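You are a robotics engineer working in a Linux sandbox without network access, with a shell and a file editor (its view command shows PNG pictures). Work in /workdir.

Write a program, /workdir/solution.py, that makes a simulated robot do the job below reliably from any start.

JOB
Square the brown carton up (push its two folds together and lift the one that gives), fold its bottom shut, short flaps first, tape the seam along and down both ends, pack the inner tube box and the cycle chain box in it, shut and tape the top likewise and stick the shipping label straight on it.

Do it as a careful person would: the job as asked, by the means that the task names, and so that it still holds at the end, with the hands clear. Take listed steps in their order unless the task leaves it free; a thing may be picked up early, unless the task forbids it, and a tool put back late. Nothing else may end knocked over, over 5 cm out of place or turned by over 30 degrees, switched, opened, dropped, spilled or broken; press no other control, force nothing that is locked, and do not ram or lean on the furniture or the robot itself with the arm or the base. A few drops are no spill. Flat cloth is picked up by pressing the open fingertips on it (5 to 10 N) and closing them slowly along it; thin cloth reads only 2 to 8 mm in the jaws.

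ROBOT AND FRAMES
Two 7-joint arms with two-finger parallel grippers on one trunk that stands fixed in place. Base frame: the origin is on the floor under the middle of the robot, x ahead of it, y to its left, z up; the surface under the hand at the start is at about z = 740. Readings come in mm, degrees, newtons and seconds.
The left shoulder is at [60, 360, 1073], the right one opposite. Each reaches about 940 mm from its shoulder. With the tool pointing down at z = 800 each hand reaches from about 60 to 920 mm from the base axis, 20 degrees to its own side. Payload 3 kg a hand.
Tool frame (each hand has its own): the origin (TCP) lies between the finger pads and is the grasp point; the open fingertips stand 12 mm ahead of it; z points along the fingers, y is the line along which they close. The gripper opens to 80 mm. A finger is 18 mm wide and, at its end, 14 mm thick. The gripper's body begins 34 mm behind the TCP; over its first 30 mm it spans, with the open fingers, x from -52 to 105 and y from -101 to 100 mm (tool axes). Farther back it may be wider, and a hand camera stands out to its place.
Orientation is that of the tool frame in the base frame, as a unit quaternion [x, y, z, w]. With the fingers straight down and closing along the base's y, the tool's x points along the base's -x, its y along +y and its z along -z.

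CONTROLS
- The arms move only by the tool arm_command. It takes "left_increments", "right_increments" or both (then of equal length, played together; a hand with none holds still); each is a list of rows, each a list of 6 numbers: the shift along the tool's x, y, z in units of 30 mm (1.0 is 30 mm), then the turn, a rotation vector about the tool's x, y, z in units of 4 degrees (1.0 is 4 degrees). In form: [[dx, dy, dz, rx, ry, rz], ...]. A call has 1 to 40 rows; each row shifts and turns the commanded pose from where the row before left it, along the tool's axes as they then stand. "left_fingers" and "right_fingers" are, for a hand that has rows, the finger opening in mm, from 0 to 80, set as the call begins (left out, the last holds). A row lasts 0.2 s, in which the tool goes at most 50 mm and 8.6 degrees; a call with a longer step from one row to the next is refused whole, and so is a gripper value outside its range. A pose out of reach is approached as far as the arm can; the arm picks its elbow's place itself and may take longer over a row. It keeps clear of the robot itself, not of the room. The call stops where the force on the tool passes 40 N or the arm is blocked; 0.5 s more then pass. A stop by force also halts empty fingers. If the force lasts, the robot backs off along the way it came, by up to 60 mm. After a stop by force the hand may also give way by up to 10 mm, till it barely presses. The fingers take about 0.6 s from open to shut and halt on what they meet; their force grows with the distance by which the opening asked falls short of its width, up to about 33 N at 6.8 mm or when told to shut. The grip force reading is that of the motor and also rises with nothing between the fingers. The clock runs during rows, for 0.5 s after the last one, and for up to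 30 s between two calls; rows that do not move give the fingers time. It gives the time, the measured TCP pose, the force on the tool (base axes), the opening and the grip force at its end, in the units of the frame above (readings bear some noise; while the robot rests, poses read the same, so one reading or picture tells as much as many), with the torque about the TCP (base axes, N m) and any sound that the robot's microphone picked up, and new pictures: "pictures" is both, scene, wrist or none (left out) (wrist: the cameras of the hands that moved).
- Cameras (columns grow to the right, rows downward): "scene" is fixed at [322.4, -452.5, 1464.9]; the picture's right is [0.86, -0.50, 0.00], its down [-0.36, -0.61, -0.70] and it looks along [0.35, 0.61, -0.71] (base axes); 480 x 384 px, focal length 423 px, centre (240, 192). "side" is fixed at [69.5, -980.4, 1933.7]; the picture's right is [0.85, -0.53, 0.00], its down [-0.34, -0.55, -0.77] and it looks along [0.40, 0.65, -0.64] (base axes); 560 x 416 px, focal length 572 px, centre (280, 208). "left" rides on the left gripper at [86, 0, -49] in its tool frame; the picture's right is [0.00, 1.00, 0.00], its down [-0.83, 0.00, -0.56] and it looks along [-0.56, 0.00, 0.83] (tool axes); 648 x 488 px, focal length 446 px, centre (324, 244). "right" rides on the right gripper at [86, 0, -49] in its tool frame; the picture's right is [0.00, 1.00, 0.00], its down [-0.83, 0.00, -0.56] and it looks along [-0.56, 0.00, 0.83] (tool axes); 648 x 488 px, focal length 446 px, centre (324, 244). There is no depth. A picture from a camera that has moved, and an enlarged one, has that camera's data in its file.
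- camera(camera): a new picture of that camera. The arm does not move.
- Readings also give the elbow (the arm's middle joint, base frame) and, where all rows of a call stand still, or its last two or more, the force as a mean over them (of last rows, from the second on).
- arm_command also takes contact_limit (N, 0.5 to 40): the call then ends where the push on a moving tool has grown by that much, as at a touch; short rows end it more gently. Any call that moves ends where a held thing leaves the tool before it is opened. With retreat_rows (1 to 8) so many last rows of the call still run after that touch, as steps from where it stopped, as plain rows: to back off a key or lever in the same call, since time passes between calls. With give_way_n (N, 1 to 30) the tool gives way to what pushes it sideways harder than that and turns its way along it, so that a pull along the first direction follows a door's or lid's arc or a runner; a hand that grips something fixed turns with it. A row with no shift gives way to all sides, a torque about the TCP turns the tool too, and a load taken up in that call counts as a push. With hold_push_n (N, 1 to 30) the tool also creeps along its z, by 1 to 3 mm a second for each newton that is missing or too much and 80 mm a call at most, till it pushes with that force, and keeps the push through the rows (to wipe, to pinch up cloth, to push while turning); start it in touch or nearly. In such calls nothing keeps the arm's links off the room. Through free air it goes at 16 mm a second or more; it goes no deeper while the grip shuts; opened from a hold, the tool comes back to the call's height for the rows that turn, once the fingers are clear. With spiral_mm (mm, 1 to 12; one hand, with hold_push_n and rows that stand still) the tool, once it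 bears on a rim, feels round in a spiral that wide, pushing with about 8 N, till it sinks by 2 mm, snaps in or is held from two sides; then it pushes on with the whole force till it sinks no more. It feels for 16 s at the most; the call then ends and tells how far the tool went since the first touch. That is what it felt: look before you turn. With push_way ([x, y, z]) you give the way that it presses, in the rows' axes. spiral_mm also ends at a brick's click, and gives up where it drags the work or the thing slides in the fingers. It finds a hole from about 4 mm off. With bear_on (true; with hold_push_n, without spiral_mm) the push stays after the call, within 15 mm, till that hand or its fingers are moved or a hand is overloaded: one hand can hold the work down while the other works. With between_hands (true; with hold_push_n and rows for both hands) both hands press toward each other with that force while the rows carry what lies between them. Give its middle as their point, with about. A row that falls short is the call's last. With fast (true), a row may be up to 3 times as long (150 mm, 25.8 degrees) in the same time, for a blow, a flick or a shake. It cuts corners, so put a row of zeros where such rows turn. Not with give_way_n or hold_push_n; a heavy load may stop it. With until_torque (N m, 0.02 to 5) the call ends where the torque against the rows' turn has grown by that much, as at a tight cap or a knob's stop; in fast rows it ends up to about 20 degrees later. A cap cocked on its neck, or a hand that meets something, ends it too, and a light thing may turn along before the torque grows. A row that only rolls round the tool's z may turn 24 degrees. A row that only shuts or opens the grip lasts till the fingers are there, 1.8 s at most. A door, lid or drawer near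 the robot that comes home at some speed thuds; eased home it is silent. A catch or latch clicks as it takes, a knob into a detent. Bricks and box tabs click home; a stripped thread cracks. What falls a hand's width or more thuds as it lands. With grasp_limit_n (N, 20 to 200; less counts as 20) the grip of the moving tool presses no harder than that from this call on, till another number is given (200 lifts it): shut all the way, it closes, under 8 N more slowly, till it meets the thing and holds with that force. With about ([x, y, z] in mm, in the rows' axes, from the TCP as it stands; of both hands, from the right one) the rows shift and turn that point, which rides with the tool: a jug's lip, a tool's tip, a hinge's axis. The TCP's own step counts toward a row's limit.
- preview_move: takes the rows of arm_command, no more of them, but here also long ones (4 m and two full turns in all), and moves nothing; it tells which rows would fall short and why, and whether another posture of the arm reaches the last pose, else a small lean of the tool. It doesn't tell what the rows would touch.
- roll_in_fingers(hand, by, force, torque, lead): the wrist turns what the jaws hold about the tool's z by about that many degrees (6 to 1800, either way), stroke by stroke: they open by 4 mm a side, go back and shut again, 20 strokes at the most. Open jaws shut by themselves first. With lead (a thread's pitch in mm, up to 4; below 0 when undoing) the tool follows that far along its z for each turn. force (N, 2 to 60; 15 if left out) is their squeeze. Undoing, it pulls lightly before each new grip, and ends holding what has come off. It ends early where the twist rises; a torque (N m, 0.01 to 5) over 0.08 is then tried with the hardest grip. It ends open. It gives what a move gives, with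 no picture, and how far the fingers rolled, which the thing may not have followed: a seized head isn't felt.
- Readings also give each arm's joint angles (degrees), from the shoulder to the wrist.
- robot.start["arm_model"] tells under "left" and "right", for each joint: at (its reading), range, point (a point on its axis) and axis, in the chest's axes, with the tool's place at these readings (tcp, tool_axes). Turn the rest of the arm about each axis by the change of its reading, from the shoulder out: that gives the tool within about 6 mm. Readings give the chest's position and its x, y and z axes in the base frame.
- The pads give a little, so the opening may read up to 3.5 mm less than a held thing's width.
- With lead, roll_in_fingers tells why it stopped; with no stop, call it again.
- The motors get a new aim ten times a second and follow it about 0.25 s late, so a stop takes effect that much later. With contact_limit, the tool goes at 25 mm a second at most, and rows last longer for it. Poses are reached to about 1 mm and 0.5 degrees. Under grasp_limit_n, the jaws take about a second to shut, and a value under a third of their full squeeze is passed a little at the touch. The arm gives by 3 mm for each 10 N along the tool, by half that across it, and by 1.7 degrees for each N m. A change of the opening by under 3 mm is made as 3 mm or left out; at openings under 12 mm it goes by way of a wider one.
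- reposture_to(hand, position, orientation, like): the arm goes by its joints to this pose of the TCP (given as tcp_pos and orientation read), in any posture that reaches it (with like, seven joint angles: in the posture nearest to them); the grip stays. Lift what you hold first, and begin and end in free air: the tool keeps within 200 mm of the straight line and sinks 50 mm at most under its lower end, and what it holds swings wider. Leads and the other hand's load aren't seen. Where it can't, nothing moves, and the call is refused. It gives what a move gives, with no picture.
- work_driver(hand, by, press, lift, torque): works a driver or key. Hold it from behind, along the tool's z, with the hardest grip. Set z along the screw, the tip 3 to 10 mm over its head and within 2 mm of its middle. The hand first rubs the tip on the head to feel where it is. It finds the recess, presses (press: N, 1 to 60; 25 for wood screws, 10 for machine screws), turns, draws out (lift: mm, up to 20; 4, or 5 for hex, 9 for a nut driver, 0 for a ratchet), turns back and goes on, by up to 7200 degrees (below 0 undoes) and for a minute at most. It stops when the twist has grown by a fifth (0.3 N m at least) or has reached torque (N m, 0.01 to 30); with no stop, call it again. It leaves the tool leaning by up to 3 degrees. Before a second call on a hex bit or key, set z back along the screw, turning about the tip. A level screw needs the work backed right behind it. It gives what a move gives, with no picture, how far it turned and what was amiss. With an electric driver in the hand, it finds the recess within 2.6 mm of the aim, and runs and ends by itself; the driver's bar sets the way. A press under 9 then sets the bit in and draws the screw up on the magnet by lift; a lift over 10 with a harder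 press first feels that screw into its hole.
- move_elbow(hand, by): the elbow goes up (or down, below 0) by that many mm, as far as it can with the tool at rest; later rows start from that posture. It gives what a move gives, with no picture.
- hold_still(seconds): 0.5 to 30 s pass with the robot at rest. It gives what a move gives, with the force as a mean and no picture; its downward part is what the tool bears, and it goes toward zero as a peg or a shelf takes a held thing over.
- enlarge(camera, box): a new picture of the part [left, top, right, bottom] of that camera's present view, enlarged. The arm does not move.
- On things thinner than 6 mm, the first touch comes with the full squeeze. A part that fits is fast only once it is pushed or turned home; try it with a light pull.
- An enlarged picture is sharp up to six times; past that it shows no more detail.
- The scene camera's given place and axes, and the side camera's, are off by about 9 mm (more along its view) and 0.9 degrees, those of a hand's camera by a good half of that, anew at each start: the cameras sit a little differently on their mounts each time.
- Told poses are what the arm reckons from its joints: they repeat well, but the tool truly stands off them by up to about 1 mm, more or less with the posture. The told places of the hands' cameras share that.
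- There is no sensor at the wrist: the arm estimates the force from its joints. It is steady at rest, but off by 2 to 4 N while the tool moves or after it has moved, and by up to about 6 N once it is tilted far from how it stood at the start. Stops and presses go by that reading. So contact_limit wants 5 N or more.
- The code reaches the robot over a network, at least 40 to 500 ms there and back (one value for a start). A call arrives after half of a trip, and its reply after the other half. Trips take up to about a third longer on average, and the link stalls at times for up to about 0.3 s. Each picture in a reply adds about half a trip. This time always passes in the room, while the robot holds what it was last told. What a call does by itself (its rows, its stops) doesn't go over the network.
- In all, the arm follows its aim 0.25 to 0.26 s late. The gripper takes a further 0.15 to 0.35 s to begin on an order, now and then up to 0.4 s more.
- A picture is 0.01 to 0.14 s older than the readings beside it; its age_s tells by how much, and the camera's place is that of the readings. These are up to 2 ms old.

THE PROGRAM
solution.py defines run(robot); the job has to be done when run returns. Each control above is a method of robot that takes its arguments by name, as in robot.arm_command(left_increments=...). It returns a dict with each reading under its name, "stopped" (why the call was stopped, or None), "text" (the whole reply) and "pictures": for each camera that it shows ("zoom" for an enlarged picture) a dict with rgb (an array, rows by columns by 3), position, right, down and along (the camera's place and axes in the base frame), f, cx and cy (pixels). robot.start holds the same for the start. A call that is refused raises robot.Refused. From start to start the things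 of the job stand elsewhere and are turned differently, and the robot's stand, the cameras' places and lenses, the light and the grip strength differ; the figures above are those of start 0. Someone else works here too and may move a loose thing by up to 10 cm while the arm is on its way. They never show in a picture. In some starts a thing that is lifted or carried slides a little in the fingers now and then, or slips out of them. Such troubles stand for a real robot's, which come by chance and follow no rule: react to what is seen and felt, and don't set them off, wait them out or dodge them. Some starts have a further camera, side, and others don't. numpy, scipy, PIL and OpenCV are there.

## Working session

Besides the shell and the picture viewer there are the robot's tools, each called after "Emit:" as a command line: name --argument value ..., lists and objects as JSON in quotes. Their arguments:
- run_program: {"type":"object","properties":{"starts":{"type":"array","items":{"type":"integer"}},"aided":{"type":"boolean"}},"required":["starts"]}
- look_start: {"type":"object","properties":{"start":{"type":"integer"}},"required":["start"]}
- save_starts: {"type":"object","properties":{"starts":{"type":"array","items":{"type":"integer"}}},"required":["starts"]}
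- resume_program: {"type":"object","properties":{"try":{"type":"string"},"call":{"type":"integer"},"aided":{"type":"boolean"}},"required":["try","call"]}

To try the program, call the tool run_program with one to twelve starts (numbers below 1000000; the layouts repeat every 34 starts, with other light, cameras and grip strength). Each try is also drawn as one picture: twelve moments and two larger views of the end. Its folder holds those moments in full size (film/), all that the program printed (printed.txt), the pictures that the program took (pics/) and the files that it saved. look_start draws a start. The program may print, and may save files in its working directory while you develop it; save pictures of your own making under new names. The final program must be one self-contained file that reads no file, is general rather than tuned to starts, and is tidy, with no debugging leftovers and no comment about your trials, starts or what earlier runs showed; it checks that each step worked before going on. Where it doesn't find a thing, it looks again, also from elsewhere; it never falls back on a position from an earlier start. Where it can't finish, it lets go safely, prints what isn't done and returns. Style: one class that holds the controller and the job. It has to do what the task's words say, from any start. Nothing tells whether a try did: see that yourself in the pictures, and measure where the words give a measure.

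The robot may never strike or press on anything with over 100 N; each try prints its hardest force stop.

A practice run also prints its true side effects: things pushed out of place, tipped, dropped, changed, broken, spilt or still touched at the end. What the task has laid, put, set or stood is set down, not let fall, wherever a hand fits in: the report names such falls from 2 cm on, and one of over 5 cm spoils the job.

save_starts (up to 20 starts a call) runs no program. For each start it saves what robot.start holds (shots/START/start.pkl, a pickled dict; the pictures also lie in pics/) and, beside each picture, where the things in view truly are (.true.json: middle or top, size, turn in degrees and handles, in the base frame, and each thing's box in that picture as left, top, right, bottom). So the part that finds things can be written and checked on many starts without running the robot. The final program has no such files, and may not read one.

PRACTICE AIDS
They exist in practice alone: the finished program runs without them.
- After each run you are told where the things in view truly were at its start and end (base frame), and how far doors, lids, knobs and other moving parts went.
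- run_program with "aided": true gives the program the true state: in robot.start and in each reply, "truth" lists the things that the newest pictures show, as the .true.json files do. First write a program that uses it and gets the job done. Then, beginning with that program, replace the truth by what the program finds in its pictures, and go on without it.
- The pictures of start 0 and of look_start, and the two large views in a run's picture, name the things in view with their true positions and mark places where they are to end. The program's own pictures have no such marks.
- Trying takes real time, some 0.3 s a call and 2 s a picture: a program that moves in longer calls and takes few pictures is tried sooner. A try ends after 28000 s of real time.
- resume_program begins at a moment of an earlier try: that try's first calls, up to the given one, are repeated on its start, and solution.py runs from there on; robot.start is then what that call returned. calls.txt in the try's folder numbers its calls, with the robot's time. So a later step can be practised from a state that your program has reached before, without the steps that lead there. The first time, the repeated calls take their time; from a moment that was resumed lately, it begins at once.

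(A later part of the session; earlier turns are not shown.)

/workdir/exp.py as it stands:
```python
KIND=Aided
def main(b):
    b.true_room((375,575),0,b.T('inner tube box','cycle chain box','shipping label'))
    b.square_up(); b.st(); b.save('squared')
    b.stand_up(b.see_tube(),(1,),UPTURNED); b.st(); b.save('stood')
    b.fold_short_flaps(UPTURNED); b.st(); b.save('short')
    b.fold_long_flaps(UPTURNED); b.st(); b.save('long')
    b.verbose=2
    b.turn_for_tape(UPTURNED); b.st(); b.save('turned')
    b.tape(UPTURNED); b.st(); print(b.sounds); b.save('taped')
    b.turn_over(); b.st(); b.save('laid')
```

View /workdir/v/b.png

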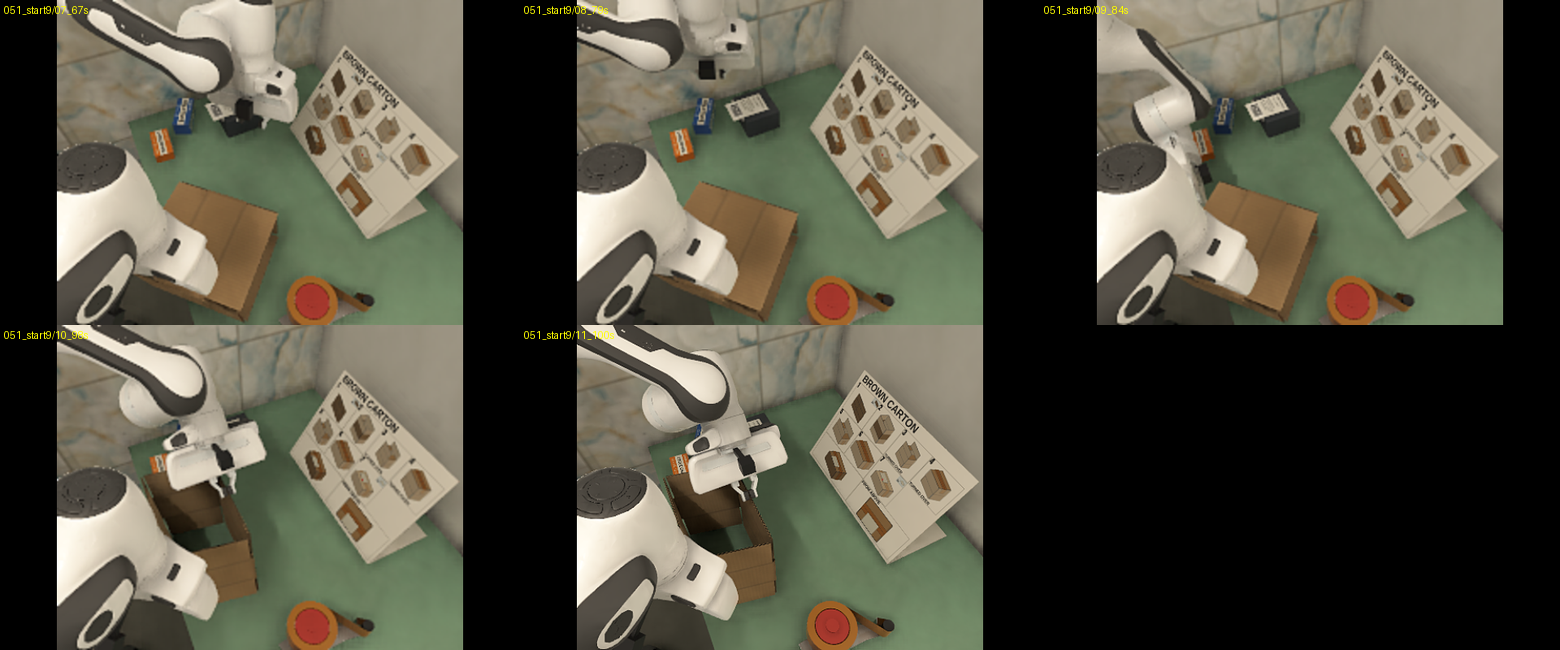

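```bash
cd /workdir && ls && wc -l src/*.py exp.py tools/*.py && cat src/1_head.py
```

```text
exp.py
kin.py
lib0.py
pics
runs
shots
solution.py
src
start0
tools
v
  197 src/1_head.py
  360 src/2_arm.py
  204 src/4_script.py
  189 src/5_job.py
    3 src/9_tail.py
   92 src/dev.py
   11 exp.py
   12 tools/build.py
   29 tools/cross.py
   62 tools/fake.py
   36 tools/lay.py
    8 tools/lays.py
   11 tools/m.py
   11 tools/mont.py
   12 tools/nul.py
   23 tools/ortho.py
   17 tools/reach.py
   21 tools/seamx.py
   10 tools/summ.py
 1308 total
"""Make up a carton, pack two boxes in it, tape it shut and label it, with two arms.

Lengths are in mm, angles in degrees, forces in N. A pose is a 4 x 4 matrix. A script is a list
of steps, and a step holds way points for one hand or both and how to run through them. The
same script is first rated on a model of the arms and the room and then played on the robot.
"""
import itertools

import cv2
import numpy as np
from scipy.optimize import least_squares
from scipy.sparse.csgraph import dijkstra
from scipy.spatial.transform import Rotation

X, Y, Z = np.eye(3)
HANDS = ("left", "right")
OTHER = {"left": "right", "right": "left"}
TABLE = 740.0

FLAT = 370.3                     # the flat carton from fold to fold
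UPTURNED, UPRIGHT = 163.0, 89.0  # the short flaps' creases over the table, either way up
SQUEEZE = 6.0                    # how far each hand aims into the wall to carry the carton
ROLLER = np.array([141.0, -50.0, 0.0])  # in the gun's frame: x from handle to nose, z up as it lies
GUN_GRASP = np.array([[-1, 0, 0, -38], [0, 1, 0, -17], [0, 0, -1, 0], [0, 0, 0, 1]], float)
GUN_BALLS = np.array([[-140, -17, 0, 20], [-90, -17, 0, 20], [35, 10, 0, 58], [135, -40, 0, 32]], float)
HOLDS = [(25, 10), (25, 0), (70, 25)]
FOLDS = [(hand, side * X) for hand in HANDS for side in (1, -1)]

# Balls (x, y, z, radius) that fill a hand, in its tool frame: wrist, body, motor, camera.
HAND_BALLS = np.array(
    [[0, 0, -245, 50], [0, 0, -190, 50], [0, 0, -140, 46]]
    + [[0, y, z, 21] for y in (-81, -42, 0, 42, 81) for z in (-55, -88)]
    + [[-33, 0, -64, 21], [52, 0, -90, 20], [92, 0, -64, 20]], float)
ARM_RADII = np.array([85, 75, 65, 62, 64, 64, 60, 58, 42, 42, 54, 54, 55], float)


def vec(*numbers):
    return np.array(numbers, float)


def norm(v):
    return np.linalg.norm(v, axis=-1)


def unit(v):
    return v / np.maximum(norm(v), 1e-9)[..., None]


def sind(a):
    return np.sin(np.radians(a))


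def cosd(a):
    return np.cos(np.radians(a))


def wrap(a, period=360.0):
    return (a + period / 2) % period - period / 2


def shift(v):
    pose = np.eye(4)
    pose[:3, 3] = v
    return pose


def spin(axis, degrees, about=np.zeros(3)):
    pose = np.eye(4)
    pose[:3, :3] = Rotation.from_rotvec(unit(axis) * np.radians(degrees)).as_matrix()
    pose[:3, 3] = about - pose[:3, :3] @ about
    return pose


def frame(at, z, x):
    z = unit(z)
    x = unit(x - z * (z @ x))
    pose = shift(at)
    pose[:3, :3] = np.column_stack([x, np.cross(z, x), z])
    return pose


def place(x, y, yaw, z=TABLE):
    return shift(vec(x, y, z)) @ spin(Z, yaw)


def heading(pose):
    return np.degrees(np.arctan2(pose[1, 0], pose[0, 0]))


def lean(at, way, degrees):
    """A hand leaning from straight down toward `way`, with its camera on the upper side."""
    way = unit(way)
    return frame(at, way * sind(degrees) - Z * cosd(degrees), way * cosd(degrees) + Z * sind(degrees))


def by_tip(pose):
    """The hand moved so that the lower edge of its fingertips is where its grasp point was."""
    return pose @ shift(vec(7, 0, -11))


def finger_balls(width):
    return np.array([[0, side * (width / 2 + out), z, radius]
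                     for side in (1, -1) for out, z, radius in ((7, 3, 10), (12, -20, 14))])


def corners(low, high):
    return np.array(list(itertools.product(*zip(low, high))), float)


def outline_points(half):
    """Points along a rectangle about the origin in the plane z = 0."""
    ring = corners(-vec(*half), half)[[0, 1, 3, 2, 0]]
    points = np.concatenate([np.linspace(a, b, 14, endpoint=False) for a, b in zip(ring, ring[1:])])
    return np.column_stack([points, np.zeros(len(points))])


def distance(one, two):
    """How far two poses are apart, a degree counting as 3 mm."""
    turn = np.arccos(np.clip((np.sum(one[:3, :3] * two[:3, :3]) - 1) / 2, -1, 1))
    return norm(one[:3, 3] - two[:3, 3]) + 3 * np.degrees(turn)


def between(start, end, part):
    """The pose that part of the way from one pose to another."""
    pose = shift(start[:3, 3] + part * (end[:3, 3] - start[:3, 3]))
    turn = Rotation.from_matrix(end[:3, :3] @ start[:3, :3].T).as_rotvec()
    pose[:3, :3] = Rotation.from_rotvec(part * turn).as_matrix() @ start[:3, :3]
    return pose


def inverse(pose):
    return np.linalg.inv(pose)


def carried(pose, points):
    return points @ np.swapaxes(pose[..., :3, :3], -1, -2) + pose[..., None, :3, 3].reshape(
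        pose.shape[:-2] + (1,) * (np.ndim(points) > 1) + (3,))


def block(pose, low, high):
    """The six planes (outward normal, offset) of a box given in the frame `pose`."""
    normals = np.vstack([pose[:3, :3].T, -pose[:3, :3].T])
    return np.column_stack([normals, normals @ pose[:3, 3] + np.r_[high, -np.array(low, float)]])


def drum(pose, radius, height):
    """The planes of an upright cylinder, `height` up and down from the origin of `pose`."""
    return np.vstack([block(pose @ spin(Z, a), (-radius, -radius, -height), (radius, radius, height))
                      for a in (0, 30, 60)])


def dense(way, step, turn):
    """Fill in way points (point, hand, 4, 4) so that no hand's step or turn is too large."""
    before, after = way[:-1], way[1:]
    turns = np.swapaxes(before[..., :3, :3], -1, -2) @ after[..., :3, :3]
    turns = Rotation.from_matrix(turns.reshape(-1, 3, 3)).as_rotvec().reshape(turns.shape[:-1])
    shifts = after[..., :3, 3] - before[..., :3, 3]
    counts = np.maximum(norm(shifts) / step, np.degrees(norm(turns)) / turn).max(1)
    counts = np.maximum(1, np.ceil(counts)).astype(int)
    leg = np.repeat(np.arange(len(counts)), counts)
    part = np.concatenate([np.arange(1, n + 1) / n for n in counts])[:, None, None]
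    out = before[leg]
    out[..., :3, 3] += shifts[leg] * part
    out[..., :3, :3] = out[..., :3, :3] @ Rotation.from_rotvec(
        (turns[leg] * part).reshape(-1, 3)).as_matrix().reshape(out[..., :3, :3].shape)
    return np.concatenate([way[:1], out])


def side_by_side(step, now):
    """The way points of a step for all hands in `now`; a hand with fewer waits at its last."""
    ways = [[pose] + list(step.get(hand, ())) for hand, pose in now.items()]
    length = max(2, *map(len, ways))
    return np.stack([way + way[-1:] * (length - len(way)) for way in ways], 1)


def placed(pose, script):
    return [{key: [pose @ p for p in value] if key in HANDS else value
             for key, value in step.items()} for step in script]


def timeline(script):
    """Each hand's poses all through a script, coarsely spaced and in step with each other."""
    now = {hand: next(step[hand][0] for step in script if hand in step)
           for hand in HANDS if any(hand in step for step in script)}
    way = [np.stack(list(now.values()))[None]]
    for step in script:
        way.append(side_by_side(step, now)[1:])
        now = dict(zip(now, way[-1][-1]))
    way = dense(np.concatenate(way), 60, 12)
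    travelled = np.cumsum(np.r_[0, np.maximum(
        norm(np.diff(way[..., :3, 3], axis=0)) / 30,
        np.abs(np.diff(way[..., :3, :3], axis=0)).max((-1, -2)) / 0.1).max(1)])
    keep = np.r_[True, np.diff(np.floor(travelled)) > 0]
    keep[-1] = True
    return dict(zip(now, np.swapaxes(way[keep], 0, 1)))
```

```bash
cd /workdir && cat src/2_arm.py
```

```text
class CartonPacker:
    """The controller of both arms and the job."""

    def __init__(self, robot):
        self.robot = robot
        self.reading = robot.start
        self.arms = {hand: self.arm_model(robot.start, hand) for hand in HANDS}
        self.aim = {hand: self.tool(hand) for hand in HANDS}
        self.load = {hand: np.zeros((0, 4)) for hand in HANDS}
        self.busy = set()
        self.room = {"table": np.array([[0, 0, 1, TABLE]])}
        self.things = {}
        self.sounds = []
        self.random = np.random.RandomState(0)

    # ------------------------------------------------------------------ readings and moves

    def tool(self, hand):
        pose = shift(self.reading[hand + "_tcp_pos"])
        pose[:3, :3] = Rotation.from_quat(self.reading[hand + "_orientation"]).as_matrix()
        return pose

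    def joints(self, hand):
        return np.array(self.reading[hand + "_joint angles"], float)

    def force(self, hand):
        return np.array(self.reading[hand + "_contact_force"], float)

    def opening(self, hand):
        return self.reading[hand + "_opening"]

    def note(self, reply):
        self.reading = reply
        for line in reply["text"].splitlines():
            if line.startswith("heard"):
                self.sounds += line.split(":", 1)[1].replace(",", " ").split()
        if reply["stopped"]:
            self.aim = {hand: self.tool(hand) for hand in HANDS}
        return reply["stopped"]

    def move(self, step=30.0, turn=6.0, fingers=None, rest=0, touch=None, **ways):
        """Run through way points, `step` mm and `turn` degrees a row at the most.

        With `touch` the move may end at a push of that force, and then returns True."""
        fingers = fingers or {}
        hands = [hand for hand in HANDS if hand in ways or hand in fingers]
        way = dense(side_by_side(ways, {hand: self.aim[hand] for hand in hands}), step, turn)
        way = np.concatenate([way] + [way[-1:]] * rest)
        for first in range(0, len(way) - 1, 40):
            part = way[first:first + 41]
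            order = {hand + "_fingers": float(width) for hand, width in fingers.items()}
            if touch:
                order["contact_limit"] = float(touch)
            for i, hand in enumerate(hands):
                rows = inverse(part[:-1, i]) @ part[1:, i]
                turns = Rotation.from_matrix(rows[:, :3, :3]).as_rotvec(degrees=True)
                order[hand + "_increments"] = np.hstack([rows[:, :3, 3] / 30, turns / 4]).tolist()
                self.aim[hand] = part[-1, i]
            stopped = self.note(self.robot.arm_command(**order))
            if stopped and touch and "contact" in stopped:
                return True
            if stopped or "out of reach" in self.reading["text"]:
                self.aim.update({hand: self.tool(hand) for hand in hands})
                raise RuntimeError("a move fell short: %s" % (stopped or "out of reach"))
        return False

    def play(self, script):
        for step in script:
            self.move(**step)

    def grip(self, hand, width):
        self.move(fingers={hand: width}, rest=4)

    def wait(self, seconds):
        self.note(self.robot.hold_still(seconds=seconds))

    # ------------------------------------------------------------------ the arms' model

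    @staticmethod
    def arm_model(start, hand):
        told, chest = start["arm_model"][hand], np.array(start["chest position"])
        axes = unit(np.array(told["axis"], float))
        low, high = np.array(told["range"], float).T
        tool = shift(told["tcp"] + chest)
        tool[:3, :3] = Rotation.from_matrix(np.array(told["tool_axes"]).T).as_matrix()
        seeds = low + (high - low) * (0.1 + 0.8 * np.random.RandomState(1).rand(64, 7))
        seeds = seeds * vec(0.6, 0.5, 0.6, 0, 1, 0.5, 1) + vec(0, 10, 0, 120, 0, 25, 0)
        return dict(at=np.array(told["at"]), low=low, high=high, points=told["point"] + chest,
                    axes=axes, cross=np.array([np.cross(np.eye(3), a) for a in axes]),
                    tool=tool, seeds=seeds)

    def forward(self, hand, q):
        """Tool poses, joint points and joint axes for rows of joint angles."""
        arm = self.arms[hand]
        angle = np.radians(q - arm["at"])[..., None, None]
        turns = np.eye(3) + np.sin(angle) * arm["cross"] + (1 - np.cos(angle)) * (arm["cross"] @ arm["cross"])
        points, axes = np.empty((2, len(q), 7, 3))
        points[:, 0], axes[:, 0], turn = arm["points"][0], arm["axes"][0], turns[:, 0]
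        for j in range(1, 7):
            points[:, j] = points[:, j - 1] + turn @ (arm["points"][j] - arm["points"][j - 1])
            axes[:, j] = turn @ arm["axes"][j]
            turn = turn @ turns[:, j]
        tool = np.tile(np.eye(4), (len(q), 1, 1))
        tool[:, :3, :3] = turn @ arm["tool"][:3, :3]
        tool[:, :3, 3] = points[:, 6] + turn @ (arm["tool"][:3, 3] - arm["points"][6])
        return tool, points, axes

    def solve(self, hand, target, q, rounds):
        """Least joint moves toward `target`, as the controller makes them, and what is left."""
        arm = self.arms[hand]
        for i in range(rounds + 1):
            tool, points, axes = self.forward(hand, q)
            off = target[..., :3, :3] @ np.swapaxes(tool[:, :3, :3], 1, 2)
            turn = (off - np.swapaxes(off, 1, 2))[:, [2, 0, 1], [1, 2, 0]] / 2
            turn = unit(turn) * np.arctan2(norm(turn), (np.einsum("nii->n", off) - 1) / 2)[:, None]
            miss = np.hstack([(target[..., :3, 3] - tool[:, :3, 3]) / 300, turn])
            if i == rounds:
                return q, norm(miss) * 300
            jacobian = np.concatenate([np.cross(axes, tool[:, None, :3, 3] - points) / 300, axes], 2)
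            change = (jacobian @ np.linalg.solve(
                np.swapaxes(jacobian, 1, 2) @ jacobian + 1e-3 * np.eye(6), miss[..., None]))[..., 0]
            change /= np.maximum(1, 2 * np.abs(change).max(1))[:, None]
            q = np.clip(q + np.degrees(change), arm["low"], arm["high"])

    def hand_balls(self, hand):
        return np.vstack([HAND_BALLS, self.load[hand]])

    def balls(self, hand, q):
        """Centres and radii of balls that fill the arm (first) and the hand with its load."""
        tool, points, axes = self.forward(hand, q)
        shoulder, upper, elbow, wrist = (points[:, j] for j in (1, 2, 3, 5))
        fore = wrist - axes[:, 4] * np.sum((wrist - elbow) * axes[:, 4], 1)[:, None]
        fork = 0.35 * fore + 0.65 * wrist
        arm = [shoulder, shoulder - 150 * Z, 0.55 * shoulder + 0.45 * upper, 0.2 * shoulder + 0.8 * upper,
               elbow + 50 * axes[:, 3], elbow - 50 * axes[:, 3], 0.72 * fore + 0.28 * wrist,
               0.5 * (fore + wrist), fork + 60 * axes[:, 5], fork - 60 * axes[:, 5],
               wrist + 72 * axes[:, 5], wrist - 72 * axes[:, 5], wrist]
        held = self.hand_balls(hand)
        return np.concatenate([np.stack(arm, 1), carried(tool, held[:, :3])], 1), np.r_[ARM_RADII, held[:, 3]]

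    @staticmethod
    def gap(centres, radii, solids):
        """How far balls keep from convex solids, over the last axis of balls."""
        gaps = np.full(centres.shape[:-2], 200.0)
        for planes in solids:
            outside = (centres @ planes[:, :3].T - planes[:, 3]).max(-1)
            gaps = np.minimum(gaps, (outside - radii).min(-1))
        return gaps

    @staticmethod
    def apart(one, two):
        """The gaps between all balls of one set and all of another."""
        squares = (np.sum(one[0] ** 2, -1)[..., None] + np.sum(two[0] ** 2, -1)[..., None, :]
                   - 2 * one[0] @ np.swapaxes(two[0], -1, -2))
        return np.sqrt(np.maximum(squares, 0)) - one[1][:, None] - two[1]

    def own_gap(self, centres, radii):
        """The gap of an arm to the room, and of its hand to its own links."""
        links = len(ARM_RADII)
        own = self.apart((centres[..., :8, :], radii[:8]), (centres[..., links + 3:, :], radii[links + 3:]))
        return np.minimum(self.gap(centres[..., 2:links, :], radii[2:links], self.room.values()),
                          own.min((-1, -2)) + 15)

    def solids(self, ignore=()):
        return [planes for name, planes in {**self.room, **self.things}.items() if name.split()[0] not in ignore]

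    # ------------------------------------------------------------------ planning

    def postures(self, hand, ways, width, ignore, avoid):
        """For each way, the best few joint paths along it, as (score, path), the best first."""
        arm, held = self.arms[hand], self.hand_balls(hand)
        length = max(map(len, ways))
        ways = np.array([np.concatenate([w] + [w[-1:]] * (length - len(w))) for w in ways])
        tips = finger_balls(width)
        room = np.minimum(
            self.gap(carried(ways, held[:, :3]), held[:, 3], self.solids(ignore)),
            self.gap(carried(ways, tips[:, :3]), tips[:, 3], self.solids((*ignore, "table"))) + 5).min(1)
        seeds = np.vstack([self.joints(hand), arm["seeds"][:max(15, 500 // len(ways))]])
        index = np.repeat(np.flatnonzero(room > -20), len(seeds))
        found = [[] for _ in ways]
        if not len(index):
            return found
        q, miss = self.solve(hand, ways[index, 0], np.tile(seeds, (len(index) // len(seeds), 1)), 24)
        index, q = index[miss < 1], q[miss < 1]
        path, score = [], room[index] / 2
        for k in range(length):
            before = q
            q, miss = self.solve(hand, ways[index, k], q, 3)
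            centres, radii = self.balls(hand, q)
            gap = np.minimum(self.own_gap(centres, radii), self.apart((centres, radii), avoid).min((1, 2)))
            score = np.minimum.reduce([
                score, np.minimum(q - arm["low"], arm["high"] - q).min(1), q[:, 3] - 35, gap / 2,
                (45 - np.abs(q - before).max(1)) / 1.5, 30 - 10 * miss])
            path.append(q)
        path = np.stack(path, 1)
        twisted = np.maximum(0, np.abs(path[:, 0, [0, 2]]) - 85).sum(1)
        score = np.minimum(score, 20) - (norm(path[:, 0] - self.joints(hand)) / 100 + twisted / 15) * np.clip(
            score / 12, 0.1, 1)
        for i in np.argsort(-score):
            kept = found[index[i]]
            if len(kept) < 5 and all(np.abs(path[i, 0] - p[0]).max() > 12 for _, p in kept):
                kept.append((score[i], path[i]))
        return found

    def rate(self, scripts, ignore=(), avoid=None):
        """For each script a score (above 0: it can be played) and the hands' joint paths."""
        lines = [timeline(script) for script in scripts]
        found = [{} for _ in lines]
        for hand in HANDS:
            users = [i for i, line in enumerate(lines) if hand in line]
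            if not users:
                continue
            keep_off = avoid or (self.arms[OTHER[hand]]["points"][:1], vec(170))
            if OTHER[hand] in self.busy and OTHER[hand] not in lines[users[0]]:
                keep_off = self.standing(OTHER[hand])
            widths = [step["fingers"][hand] for step in scripts[users[0]] if hand in step.get("fingers", ())]
            ways = [lines[i][hand] for i in users]
            for i, paths in zip(users, self.postures(
                    hand, ways, max(widths, default=self.opening(hand)), ignore, keep_off)):
                found[i][hand] = [(score, path[:len(lines[i][hand])]) for score, path in paths]
        return [self.best_pair(paths) for paths in found]

    def best_pair(self, paths):
        best, links = (-99.0, None), len(ARM_RADII) + 3
        for choice in itertools.product(*paths.values()):
            score = min(s for s, _ in choice) + 0.02 * sum(s for s, _ in choice)
            chosen = {hand: path for hand, (_, path) in zip(paths, choice)}
            if len(chosen) == 2 and score > max(best[0], -10):
                gaps = self.apart(*(self.balls(hand, path) for hand, path in chosen.items()))
                gaps[:, links:, links:] += 25
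                score = min(score, gaps.min() / 2 + 0.05 * score)
            if score > best[0]:
                best = score, chosen
        return best

    def standing(self, hand):
        centres, radii = self.balls(hand, self.joints(hand)[None])
        return centres[0], radii

    def prepare(self, what, scripts, costs=0.0, ignore=()):
        """Choose among scripts, bring the hands to the start of the best and return its number."""
        for attempt in range(2):
            rated = self.rate(scripts, ignore)
            scores = np.array([score for score, _ in rated])
            order = [i for i in np.argsort(costs - scores + 1000 * (scores < 0)) if scores[i] > -2]
            for i in order[:4]:
                if self.bring(rated[i][1]):
                    return i
            if not order or attempt:
                raise RuntimeError("the arms find no way to " + what)
            for hand in sorted(set(HANDS) - self.busy):
                self.park(hand)

    def bring(self, paths):
        """Bring hands to the first postures of their paths, and an idle arm out of their way."""
        for hand, path in paths.items():
            idle = OTHER[hand]
            if idle not in paths and idle not in self.busy:
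                centres, radii = self.balls(hand, path)
                swept = centres.reshape(-1, 3), np.tile(radii, len(path))
                if self.apart(swept, self.standing(idle)).min() < 40:
                    self.park(idle, swept)
        waiting = {hand: path[0] for hand, path in paths.items()}
        for attempt in range(3):
            for hand in list(waiting) * 2:
                if hand in waiting and self.travel(hand, waiting[hand]):
                    del waiting[hand]
            if not waiting:
                return True
            blocker = OTHER[list(waiting)[attempt % len(waiting)]]
            if blocker not in self.busy and attempt < 2:
                self.park(blocker)
                if blocker in paths:
                    waiting[blocker] = paths[blocker][0]
        return False

    def park(self, hand, avoid=None):
        """Put a hand high up on its own side."""
        side = 1 if hand == "left" else -1
        spots = list(itertools.product((280, 420), (150, 300, 450, 600), (1120, 1270)))
        rated = self.rate([[{hand: [lean(vec(x, side * y, z), -X, 0)]}] for x, y, z in spots], avoid=avoid)
        order = np.argsort([-score - (min(y, 450) + z - x) / 100 for (score, _), (x, y, z) in zip(rated, spots)])
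        return any(rated[i][0] > 0 and self.travel(hand, rated[i][1][hand][0]) for i in order[:5])

    def route(self, hand, goal):
        """Postures to go through by straight joint moves, clear of everything; None if none."""
        arm, start = self.arms[hand], self.joints(hand)
        solids, other, links = self.solids(), self.standing(OTHER[hand]), len(ARM_RADII)
        held = np.vstack([self.hand_balls(hand), finger_balls(self.opening(hand))])

        def gaps(q):
            centres, radii = self.balls(hand, q)
            ends = carried(self.forward(hand, q)[0], held[:, :3])
            return np.column_stack([
                self.own_gap(centres, radii), self.gap(centres[:, 6:links], radii[6:links], solids),
                self.gap(ends, held[:, 3], solids), self.apart((centres, radii), other).min((1, 2))])

        at_start, at_goal = gaps(np.array([start, goal]))

        def clear(q):
            need = np.minimum(at_start + 0.3 * np.abs(q - start).max(1)[:, None],
                              at_goal + 0.3 * np.abs(q - goal).max(1)[:, None])
            return (gaps(q) > np.minimum(need - 4, 25)).all(1)

        def free(a, b):
            return clear(np.linspace(a, b, int(np.abs(b - a).max() / 2.5) + 2)).all()

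        if at_goal[3] < -3:
            return None
        if free(start, goal):
            return [start, goal]
        ends = np.array([start, goal])
        raised = [self.solve(hand, shift(up * Z) @ self.forward(hand, ends)[0], ends, 8)[0] for up in (70, 150, 260)]
        line = np.linspace(*raised[-1], 300)
        stops = np.vstack([*raised, line[::30], line + self.random.randn(300, 7) * self.random.uniform(5, 40, (300, 1))])
        stops = np.clip(stops, arm["low"] + 6, arm["high"] - 6)
        stops = np.vstack([ends, stops[clear(stops)]])
        lengths, checked = norm(stops[:, None] - stops) + 15, set()
        for _ in range(500):
            before, chain = dijkstra(lengths, indices=1, return_predecessors=True)[1], [0]
            while before[chain[-1]] >= 0:
                chain.append(before[chain[-1]])
            if chain[-1] != 1:
                break
            for i, j in zip(chain, chain[1:]):
                if (i, j) not in checked and not free(stops[i], stops[j]):
                    lengths[i, j] = lengths[j, i] = 0
                    break
                checked.add((i, j))
            else:
                return list(stops[chain])
        return None

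    def travel(self, hand, goal):
        """Go to a posture through free air; False if there is no way."""
        if np.abs(goal - self.joints(hand)).max() < 0.3:
            return True
        stops = self.route(hand, goal)
        if stops is None:
            return False
        legs = list(zip(stops, stops[1:]))
        while legs:
            a, b = legs.pop(0)
            tools = self.forward(hand, np.linspace(a, b, 9))[0]
            line = tools[:, :3, 3]
            if (norm(line - np.linspace(line[0], line[-1], 9)).max() > 90 or np.abs(b - a).max() > 100
                    or line[:, 2].min() < min(line[0, 2], line[-1, 2]) - 25):
                legs[:0] = [(a, (a + b) / 2), ((a + b) / 2, b)]
                continue
            try:
                stopped = self.note(self.robot.reposture_to(
                    hand=hand, position=line[-1].tolist(), like=b.tolist(),
                    orientation=Rotation.from_matrix(tools[-1, :3, :3]).as_quat().tolist()))
            except self.robot.Refused:
                return False
            self.aim[hand] = self.tool(hand)
            if stopped:
                raise RuntimeError("a move through the air was stopped: " + stopped)
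        return True
```

```bash
cd /workdir && cat src/4_script.py
```

```text
    # ------------------------------------------------------------------ scripts
    # The flat carton's frame lies on the table at the fold that stays down, with x toward the
    # fold that gives. The standing carton's frame lies on the table under its middle, with y
    # along its seam; its rim frame is the same at the height of the short flaps' creases.

    def sliding(self, way, spots, slant):
        """Press fingers on spots along the flat carton's middle and take it along."""
        def hand_at(hand, pose, up):
            at = carried(pose, vec(spots[hand], 0, up + np.interp(spots[hand], [0, 150], [9, 12.4])))
            if len(spots) == 1:
                return frame(at + 12.6 * Z, -Z, -pose[:3, 1] * np.sign(pose[0, 1]))
            if not slant:
                return frame(at + 12.6 * Z, -Z, pose[:3, 0] * (spots[hand] - spots[OTHER[hand]]))
            return shift(2 * Z) @ by_tip(lean(at, (at - self.arms[hand]["points"][0]) * vec(1, 1, 0), slant))

        def press(poses, up, **how):
            return dict(how, **{hand: [hand_at(hand, pose, up) for pose in poses] for hand in spots})

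        return [press(way[:1], 110, fingers=dict.fromkeys(spots, 80 if len(spots) == 1 else 0)),
                press(way[:1], 14, step=20), press(way[:1], -6, step=4), press(way[1:], -6, step=10, turn=3),
                press(way[-1:], 110, step=15)]

    @staticmethod
    def squaring():
        """Push the folds together, lift the one that gives and bend the tube well past square."""
        def pair(angle):
            squeeze = np.interp(angle, [8, 20, 35, 50, 70], [11, 6, 2, 1, 3])
            open_by, tipped = min(angle, 98), max(0, angle - 98)
            fold = vec(FLAT - 150 * cosd(open_by) - 220 * cosd(tipped), 0, 14.5 + 220 * sind(tipped))
            pusher = spin(Y, -max(0, open_by - 80)) @ frame(np.zeros(3), -Z, -X)
            if angle <= 51:
                at = fold + X * (squeeze - 9.5)
            else:
                at = (fold + X * (70 * cosd(open_by) + squeeze) + Z * (70 * (sind(open_by) - sind(51)) + 45)
                      - carried(pusher, vec(-52, 0, -45)))
            up = Z * np.interp(angle, [50, 70], [0, 3])
            lifter = vec(FLAT + 9.5 + 2 * sind(open_by) - squeeze, 0, 14.5 + 146 * sind(open_by))
            return shift(at + up) @ pusher, frame(lifter + up, -Z, X)

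        def both(angles, **how):
            return dict(zip(HANDS, zip(*map(pair, angles))), step=8, **how)

        left, right = pair(0)
        last_left, last_right = pair(85)
        return [
            dict(left=[shift(vec(-21, 0, h)) @ left for h in (110, 25)], fingers=dict(left=40, right=40),
                 right=[shift(vec(21, 0, h)) @ right for h in (110, 25)], step=15),
            dict(left=[shift(-21 * X) @ left, left], right=[shift(21 * X) @ right, right], step=5),
            both([3, 6, 9, 12, 16, 20]),
            both(range(25, 140, 5), rest=25),
            both(range(130, 80, -5)),
            dict(left=[shift(vec(-40, 0, 20)) @ last_left, shift(vec(-60, 0, 220)) @ last_left], step=15,
                 right=[shift(50 * X) @ last_right, shift(vec(50, 0, 130)) @ last_right])]

    @staticmethod
    def swing(start, end, pivot, outline, lift):
        """Poses of a carton on its way from one rest to another, its outline `lift` over the table."""
        poses = [shift(lift * Z) @ start]
        for part in np.linspace(0, 1, 10)[1:]:
            pose = between(start @ shift(pivot), end @ shift(pivot), part) @ shift(-pivot)
            poses.append(shift(Z * (TABLE + lift - carried(pose, outline)[:, 2].min())) @ pose)
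        return poses

    def standing_up(self, hand, lying, standing, grasp, height):
        """Pinch a long flap of the lying carton, swing it upright and set it down."""
        outline = corners((-77, -112, 0), (77, 112, height))
        way = self.swing(lying, standing, grasp[:3, 3], outline, 60)
        back = grasp @ shift(-60 * Z)
        return [
            {hand: [lying @ back], "fingers": {hand: 60}},
            {hand: [lying @ grasp], "step": 10},
            {"fingers": {hand: 0}, "rest": 4},
            {hand: [pose @ grasp for pose in way] + [shift(30 * Z) @ standing @ grasp], "step": 20, "turn": 4},
            {hand: [standing @ grasp], "step": 6},
            {"fingers": {hand: 40}, "rest": 4},
            {hand: [standing @ back], "step": 15}]

    @staticmethod
    def short_flaps():
        """Push both short flaps in with spread fingers and hold them bent past flat."""
        def both(*points, **how):
            return dict(how, **{hand: [by_tip(lean(vec(0, side * (112 - inward), up), -side * Y, 62))
                                       for inward, up in points] for hand, side in zip(HANDS, (1, -1))})

        return [both((-35, 115), fingers=dict(left=60, right=60)), both((-35, 50), step=15),
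                both((-8, 50), (4, 50), (16, 48), (25, 40), (25, 0), (24, -12), step=6, rest=40),
                both((24, 30), (0, 60), (-35, 120), step=15)]

    @staticmethod
    def long_flaps(folder, first):
        """One hand rolls each long flap over by its end; the other keeps down what is folded."""
        helper, end = OTHER[folder], Y if folder == "left" else -Y

        def pinch(side, angle, back=0):
            flap = Z * cosd(angle) - side * sind(angle)
            at = side * 77 + end * 97 + flap * 61 + Z * (4 - min(2, angle / 5))
            return frame(at, -end * sind(70) - flap * cosd(70), flap) @ shift(-back * Z)

        def holding(up, away=0):
            return frame(-first * 47 - end * away + Z * (4 + up), -Z, -first)

        def pressing(angle, up=0, away=0):
            at = -end * (88 + away) + first * (77 - 45 * sind(angle)) + Z * (45 * cosd(angle) + 6 + up)
            return by_tip(lean(at, end, 60))

        def straddling(up, aside=0, away=0):
            return by_tip(lean(end * (88 + away) - first * aside + Z * (4 + up), -end, 55))

        def roll(side, start, stop):
            return [pinch(side, a) for a in np.linspace(start, stop, abs(stop - start) // 4 + 1)]

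        return [
            {helper: [holding(130), holding(60)], folder: [pinch(first, 0, 55)], "step": 20,
             "fingers": {helper: 80, folder: 40}},
            {helper: [holding(-3)], folder: [pinch(first, 0)], "step": 8},
            {"fingers": {folder: 0}, "rest": 4},
            {folder: roll(first, 0, 40), "step": 6},
            {helper: [holding(120), holding(150, 100)], "step": 20},
            {folder: roll(first, 40, 68), "step": 6},
            {helper: [pressing(68, 90, 20), pressing(68, 25)], "fingers": {helper: 0}},
            {helper: [pressing(68, 4)], "step": 6},
            {"fingers": {folder: 10}, "rest": 3},
            {folder: [pinch(first, 68, 50)], "step": 12},
            {helper: [pressing(80), pressing(90), pressing(90, -6)], "step": 10},
            {folder: [pinch(-first, 0, 55), pinch(-first, 0, 40)], "fingers": {folder: 40}},
            {folder: [pinch(-first, 0)], "step": 8},
            {"fingers": {folder: 0}, "rest": 4},
            {folder: roll(-first, 0, 68), "step": 6, "rest": 20},
            {folder: roll(-first, 68, 40), "step": 6},
            {"fingers": {folder: 20}, "rest": 3},
            {folder: [pinch(-first, 40, 55)], "step": 12},
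            {folder: [straddling(100, 10, 40), straddling(70, 10)], "fingers": {folder: 70}},
            {folder: [straddling(45, 10), straddling(25, 5), straddling(8), straddling(-3)], "step": 6},
            {helper: [pressing(90, 110, 30)], "step": 20, "rest": 30},
            {folder: [straddling(50), straddling(110, 0, 30)], "step": 10}]

    @staticmethod
    def squeezing(way, grips, outward, width):
        """Take the carton between both hands, carry it through the poses `way` and let go.

        `grips` tells each hand's pose where it touches and `outward` the left hand's way off
        the carton, both in the carton's frame."""
        def both(poses, out, up=0, **how):
            return dict(how, **{hand: [shift(up * Z) @ pose @ shift(side * out * outward) @ grips[hand]
                                       for pose in poses] for hand, side in zip(HANDS, (1, -1))})

        clear = 18 + 14 * (abs(outward[1]) > 0.1)
        return [both(way[:1], clear, 100, fingers=dict(left=width, right=width)), both(way[:1], clear, step=15),
                both(way[:1], -SQUEEZE, step=4), both(way[1:-1], -SQUEEZE, step=12, turn=4),
                both(way[-1:], -SQUEEZE, step=4), both(way[-1:], clear, step=5), both(way[-1:], clear, 100, step=15)]

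    def turning(self, start, end, rim, corner, slant):
        """Take two opposite corners of the carton between the fingers and put it down turned."""
        outward = unit(corner)
        at = corner * vec(76, 111, 0) - outward * 9.5
        grips = {hand: frame(side * at + (rim - 4) * Z, -Z, side * outward) for hand, side in zip(HANDS, (1, -1))}
        grips["left"] = shift(-slant / 3 * Z) @ grips["left"] @ spin(X, -slant)
        way = [shift(12 * Z) @ between(start, end, part) for part in np.linspace(0, 1, 7)]
        return self.squeezing([start, *way, end], grips, unit(at), 36)

    def laying_down(self, start, spot, roll):
        """Lift the upturned carton by its long walls and lay it on an end wall, around `spot`."""
        end = spot @ shift(vec(0, 85, 111)) @ spin(X, 90)
        middle = vec(0, 8, 120)
        grips = {hand: spin(X, roll, middle) @ by_tip(lean(middle + side * 78 * X, -side * X, 62))
                 for hand, side in zip(HANDS, (1, -1))}
        way = self.swing(start, end, middle, corners((-77, -112, 0), (77, 112, 169)), 15)
        return end @ shift(169 * Z) @ spin(X, 180), self.squeezing([start, *way, end], grips, X, 50)

    @staticmethod
    def gun_at(along, up, tilt):
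        """The gun with its roller's centre there over the seam and its handle tilted back."""
        return shift(vec(0, along, up)) @ spin(X, tilt) @ frame(np.zeros(3), -X, -Z) @ shift(-ROLLER)

    def taping(self, grasp, hold_at, slant, tilt):
        """Roll tape up the first end, along the seam and down the other, in the top's frame."""
        def gun(*points, **how):
            return dict(how, right=[self.gun_at(*point) @ grasp for point in points])

        def holder(*heights, **how):
            return dict(how, left=[lean(vec(0, hold_at, h), Y, -slant) @ shift(-12.6 * Z) for h in heights])

        def steadier(*heights, **how):
            return dict(how, left=[lean(vec(55 + max(0, h - 20), hold_at / 4, h), -X, 30) @ shift(-12 * Z) for h in heights])

        return [
            dict(holder(130, 65, fingers=dict(left=70)), **gun((-165, 90, tilt))),
            holder(-5, step=6),
            gun((-150, -42, tilt), step=15),
            gun((-120, -42, tilt), step=4),
            gun((-120, -8, tilt), step=4),
            gun((-127, 0, tilt), (-125, 22, tilt), (-104, 24, 10), step=6),
            gun((-104, 10, 10), step=4),
            gun((-70, 10, 10), step=5),
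            dict(left=holder(90)["left"] + steadier(190)["left"], step=25),
            gun((-20, 10, -10), (40, 10, -30), (100, 10, -45), step=7),
            steadier(20, step=20),
            steadier(-6, step=5),
            gun((108, 20, -47), (135, 18, -47), (135, -10, -47), step=6),
            gun((120, -10, -47), step=4),
            gun((120, -45, -47), step=4),
            gun((119, -45, -35), step=4, turn=2),
            dict(gun((150, -45, -35), (150, 90, -35), step=12), **steadier(20, 130))]
```

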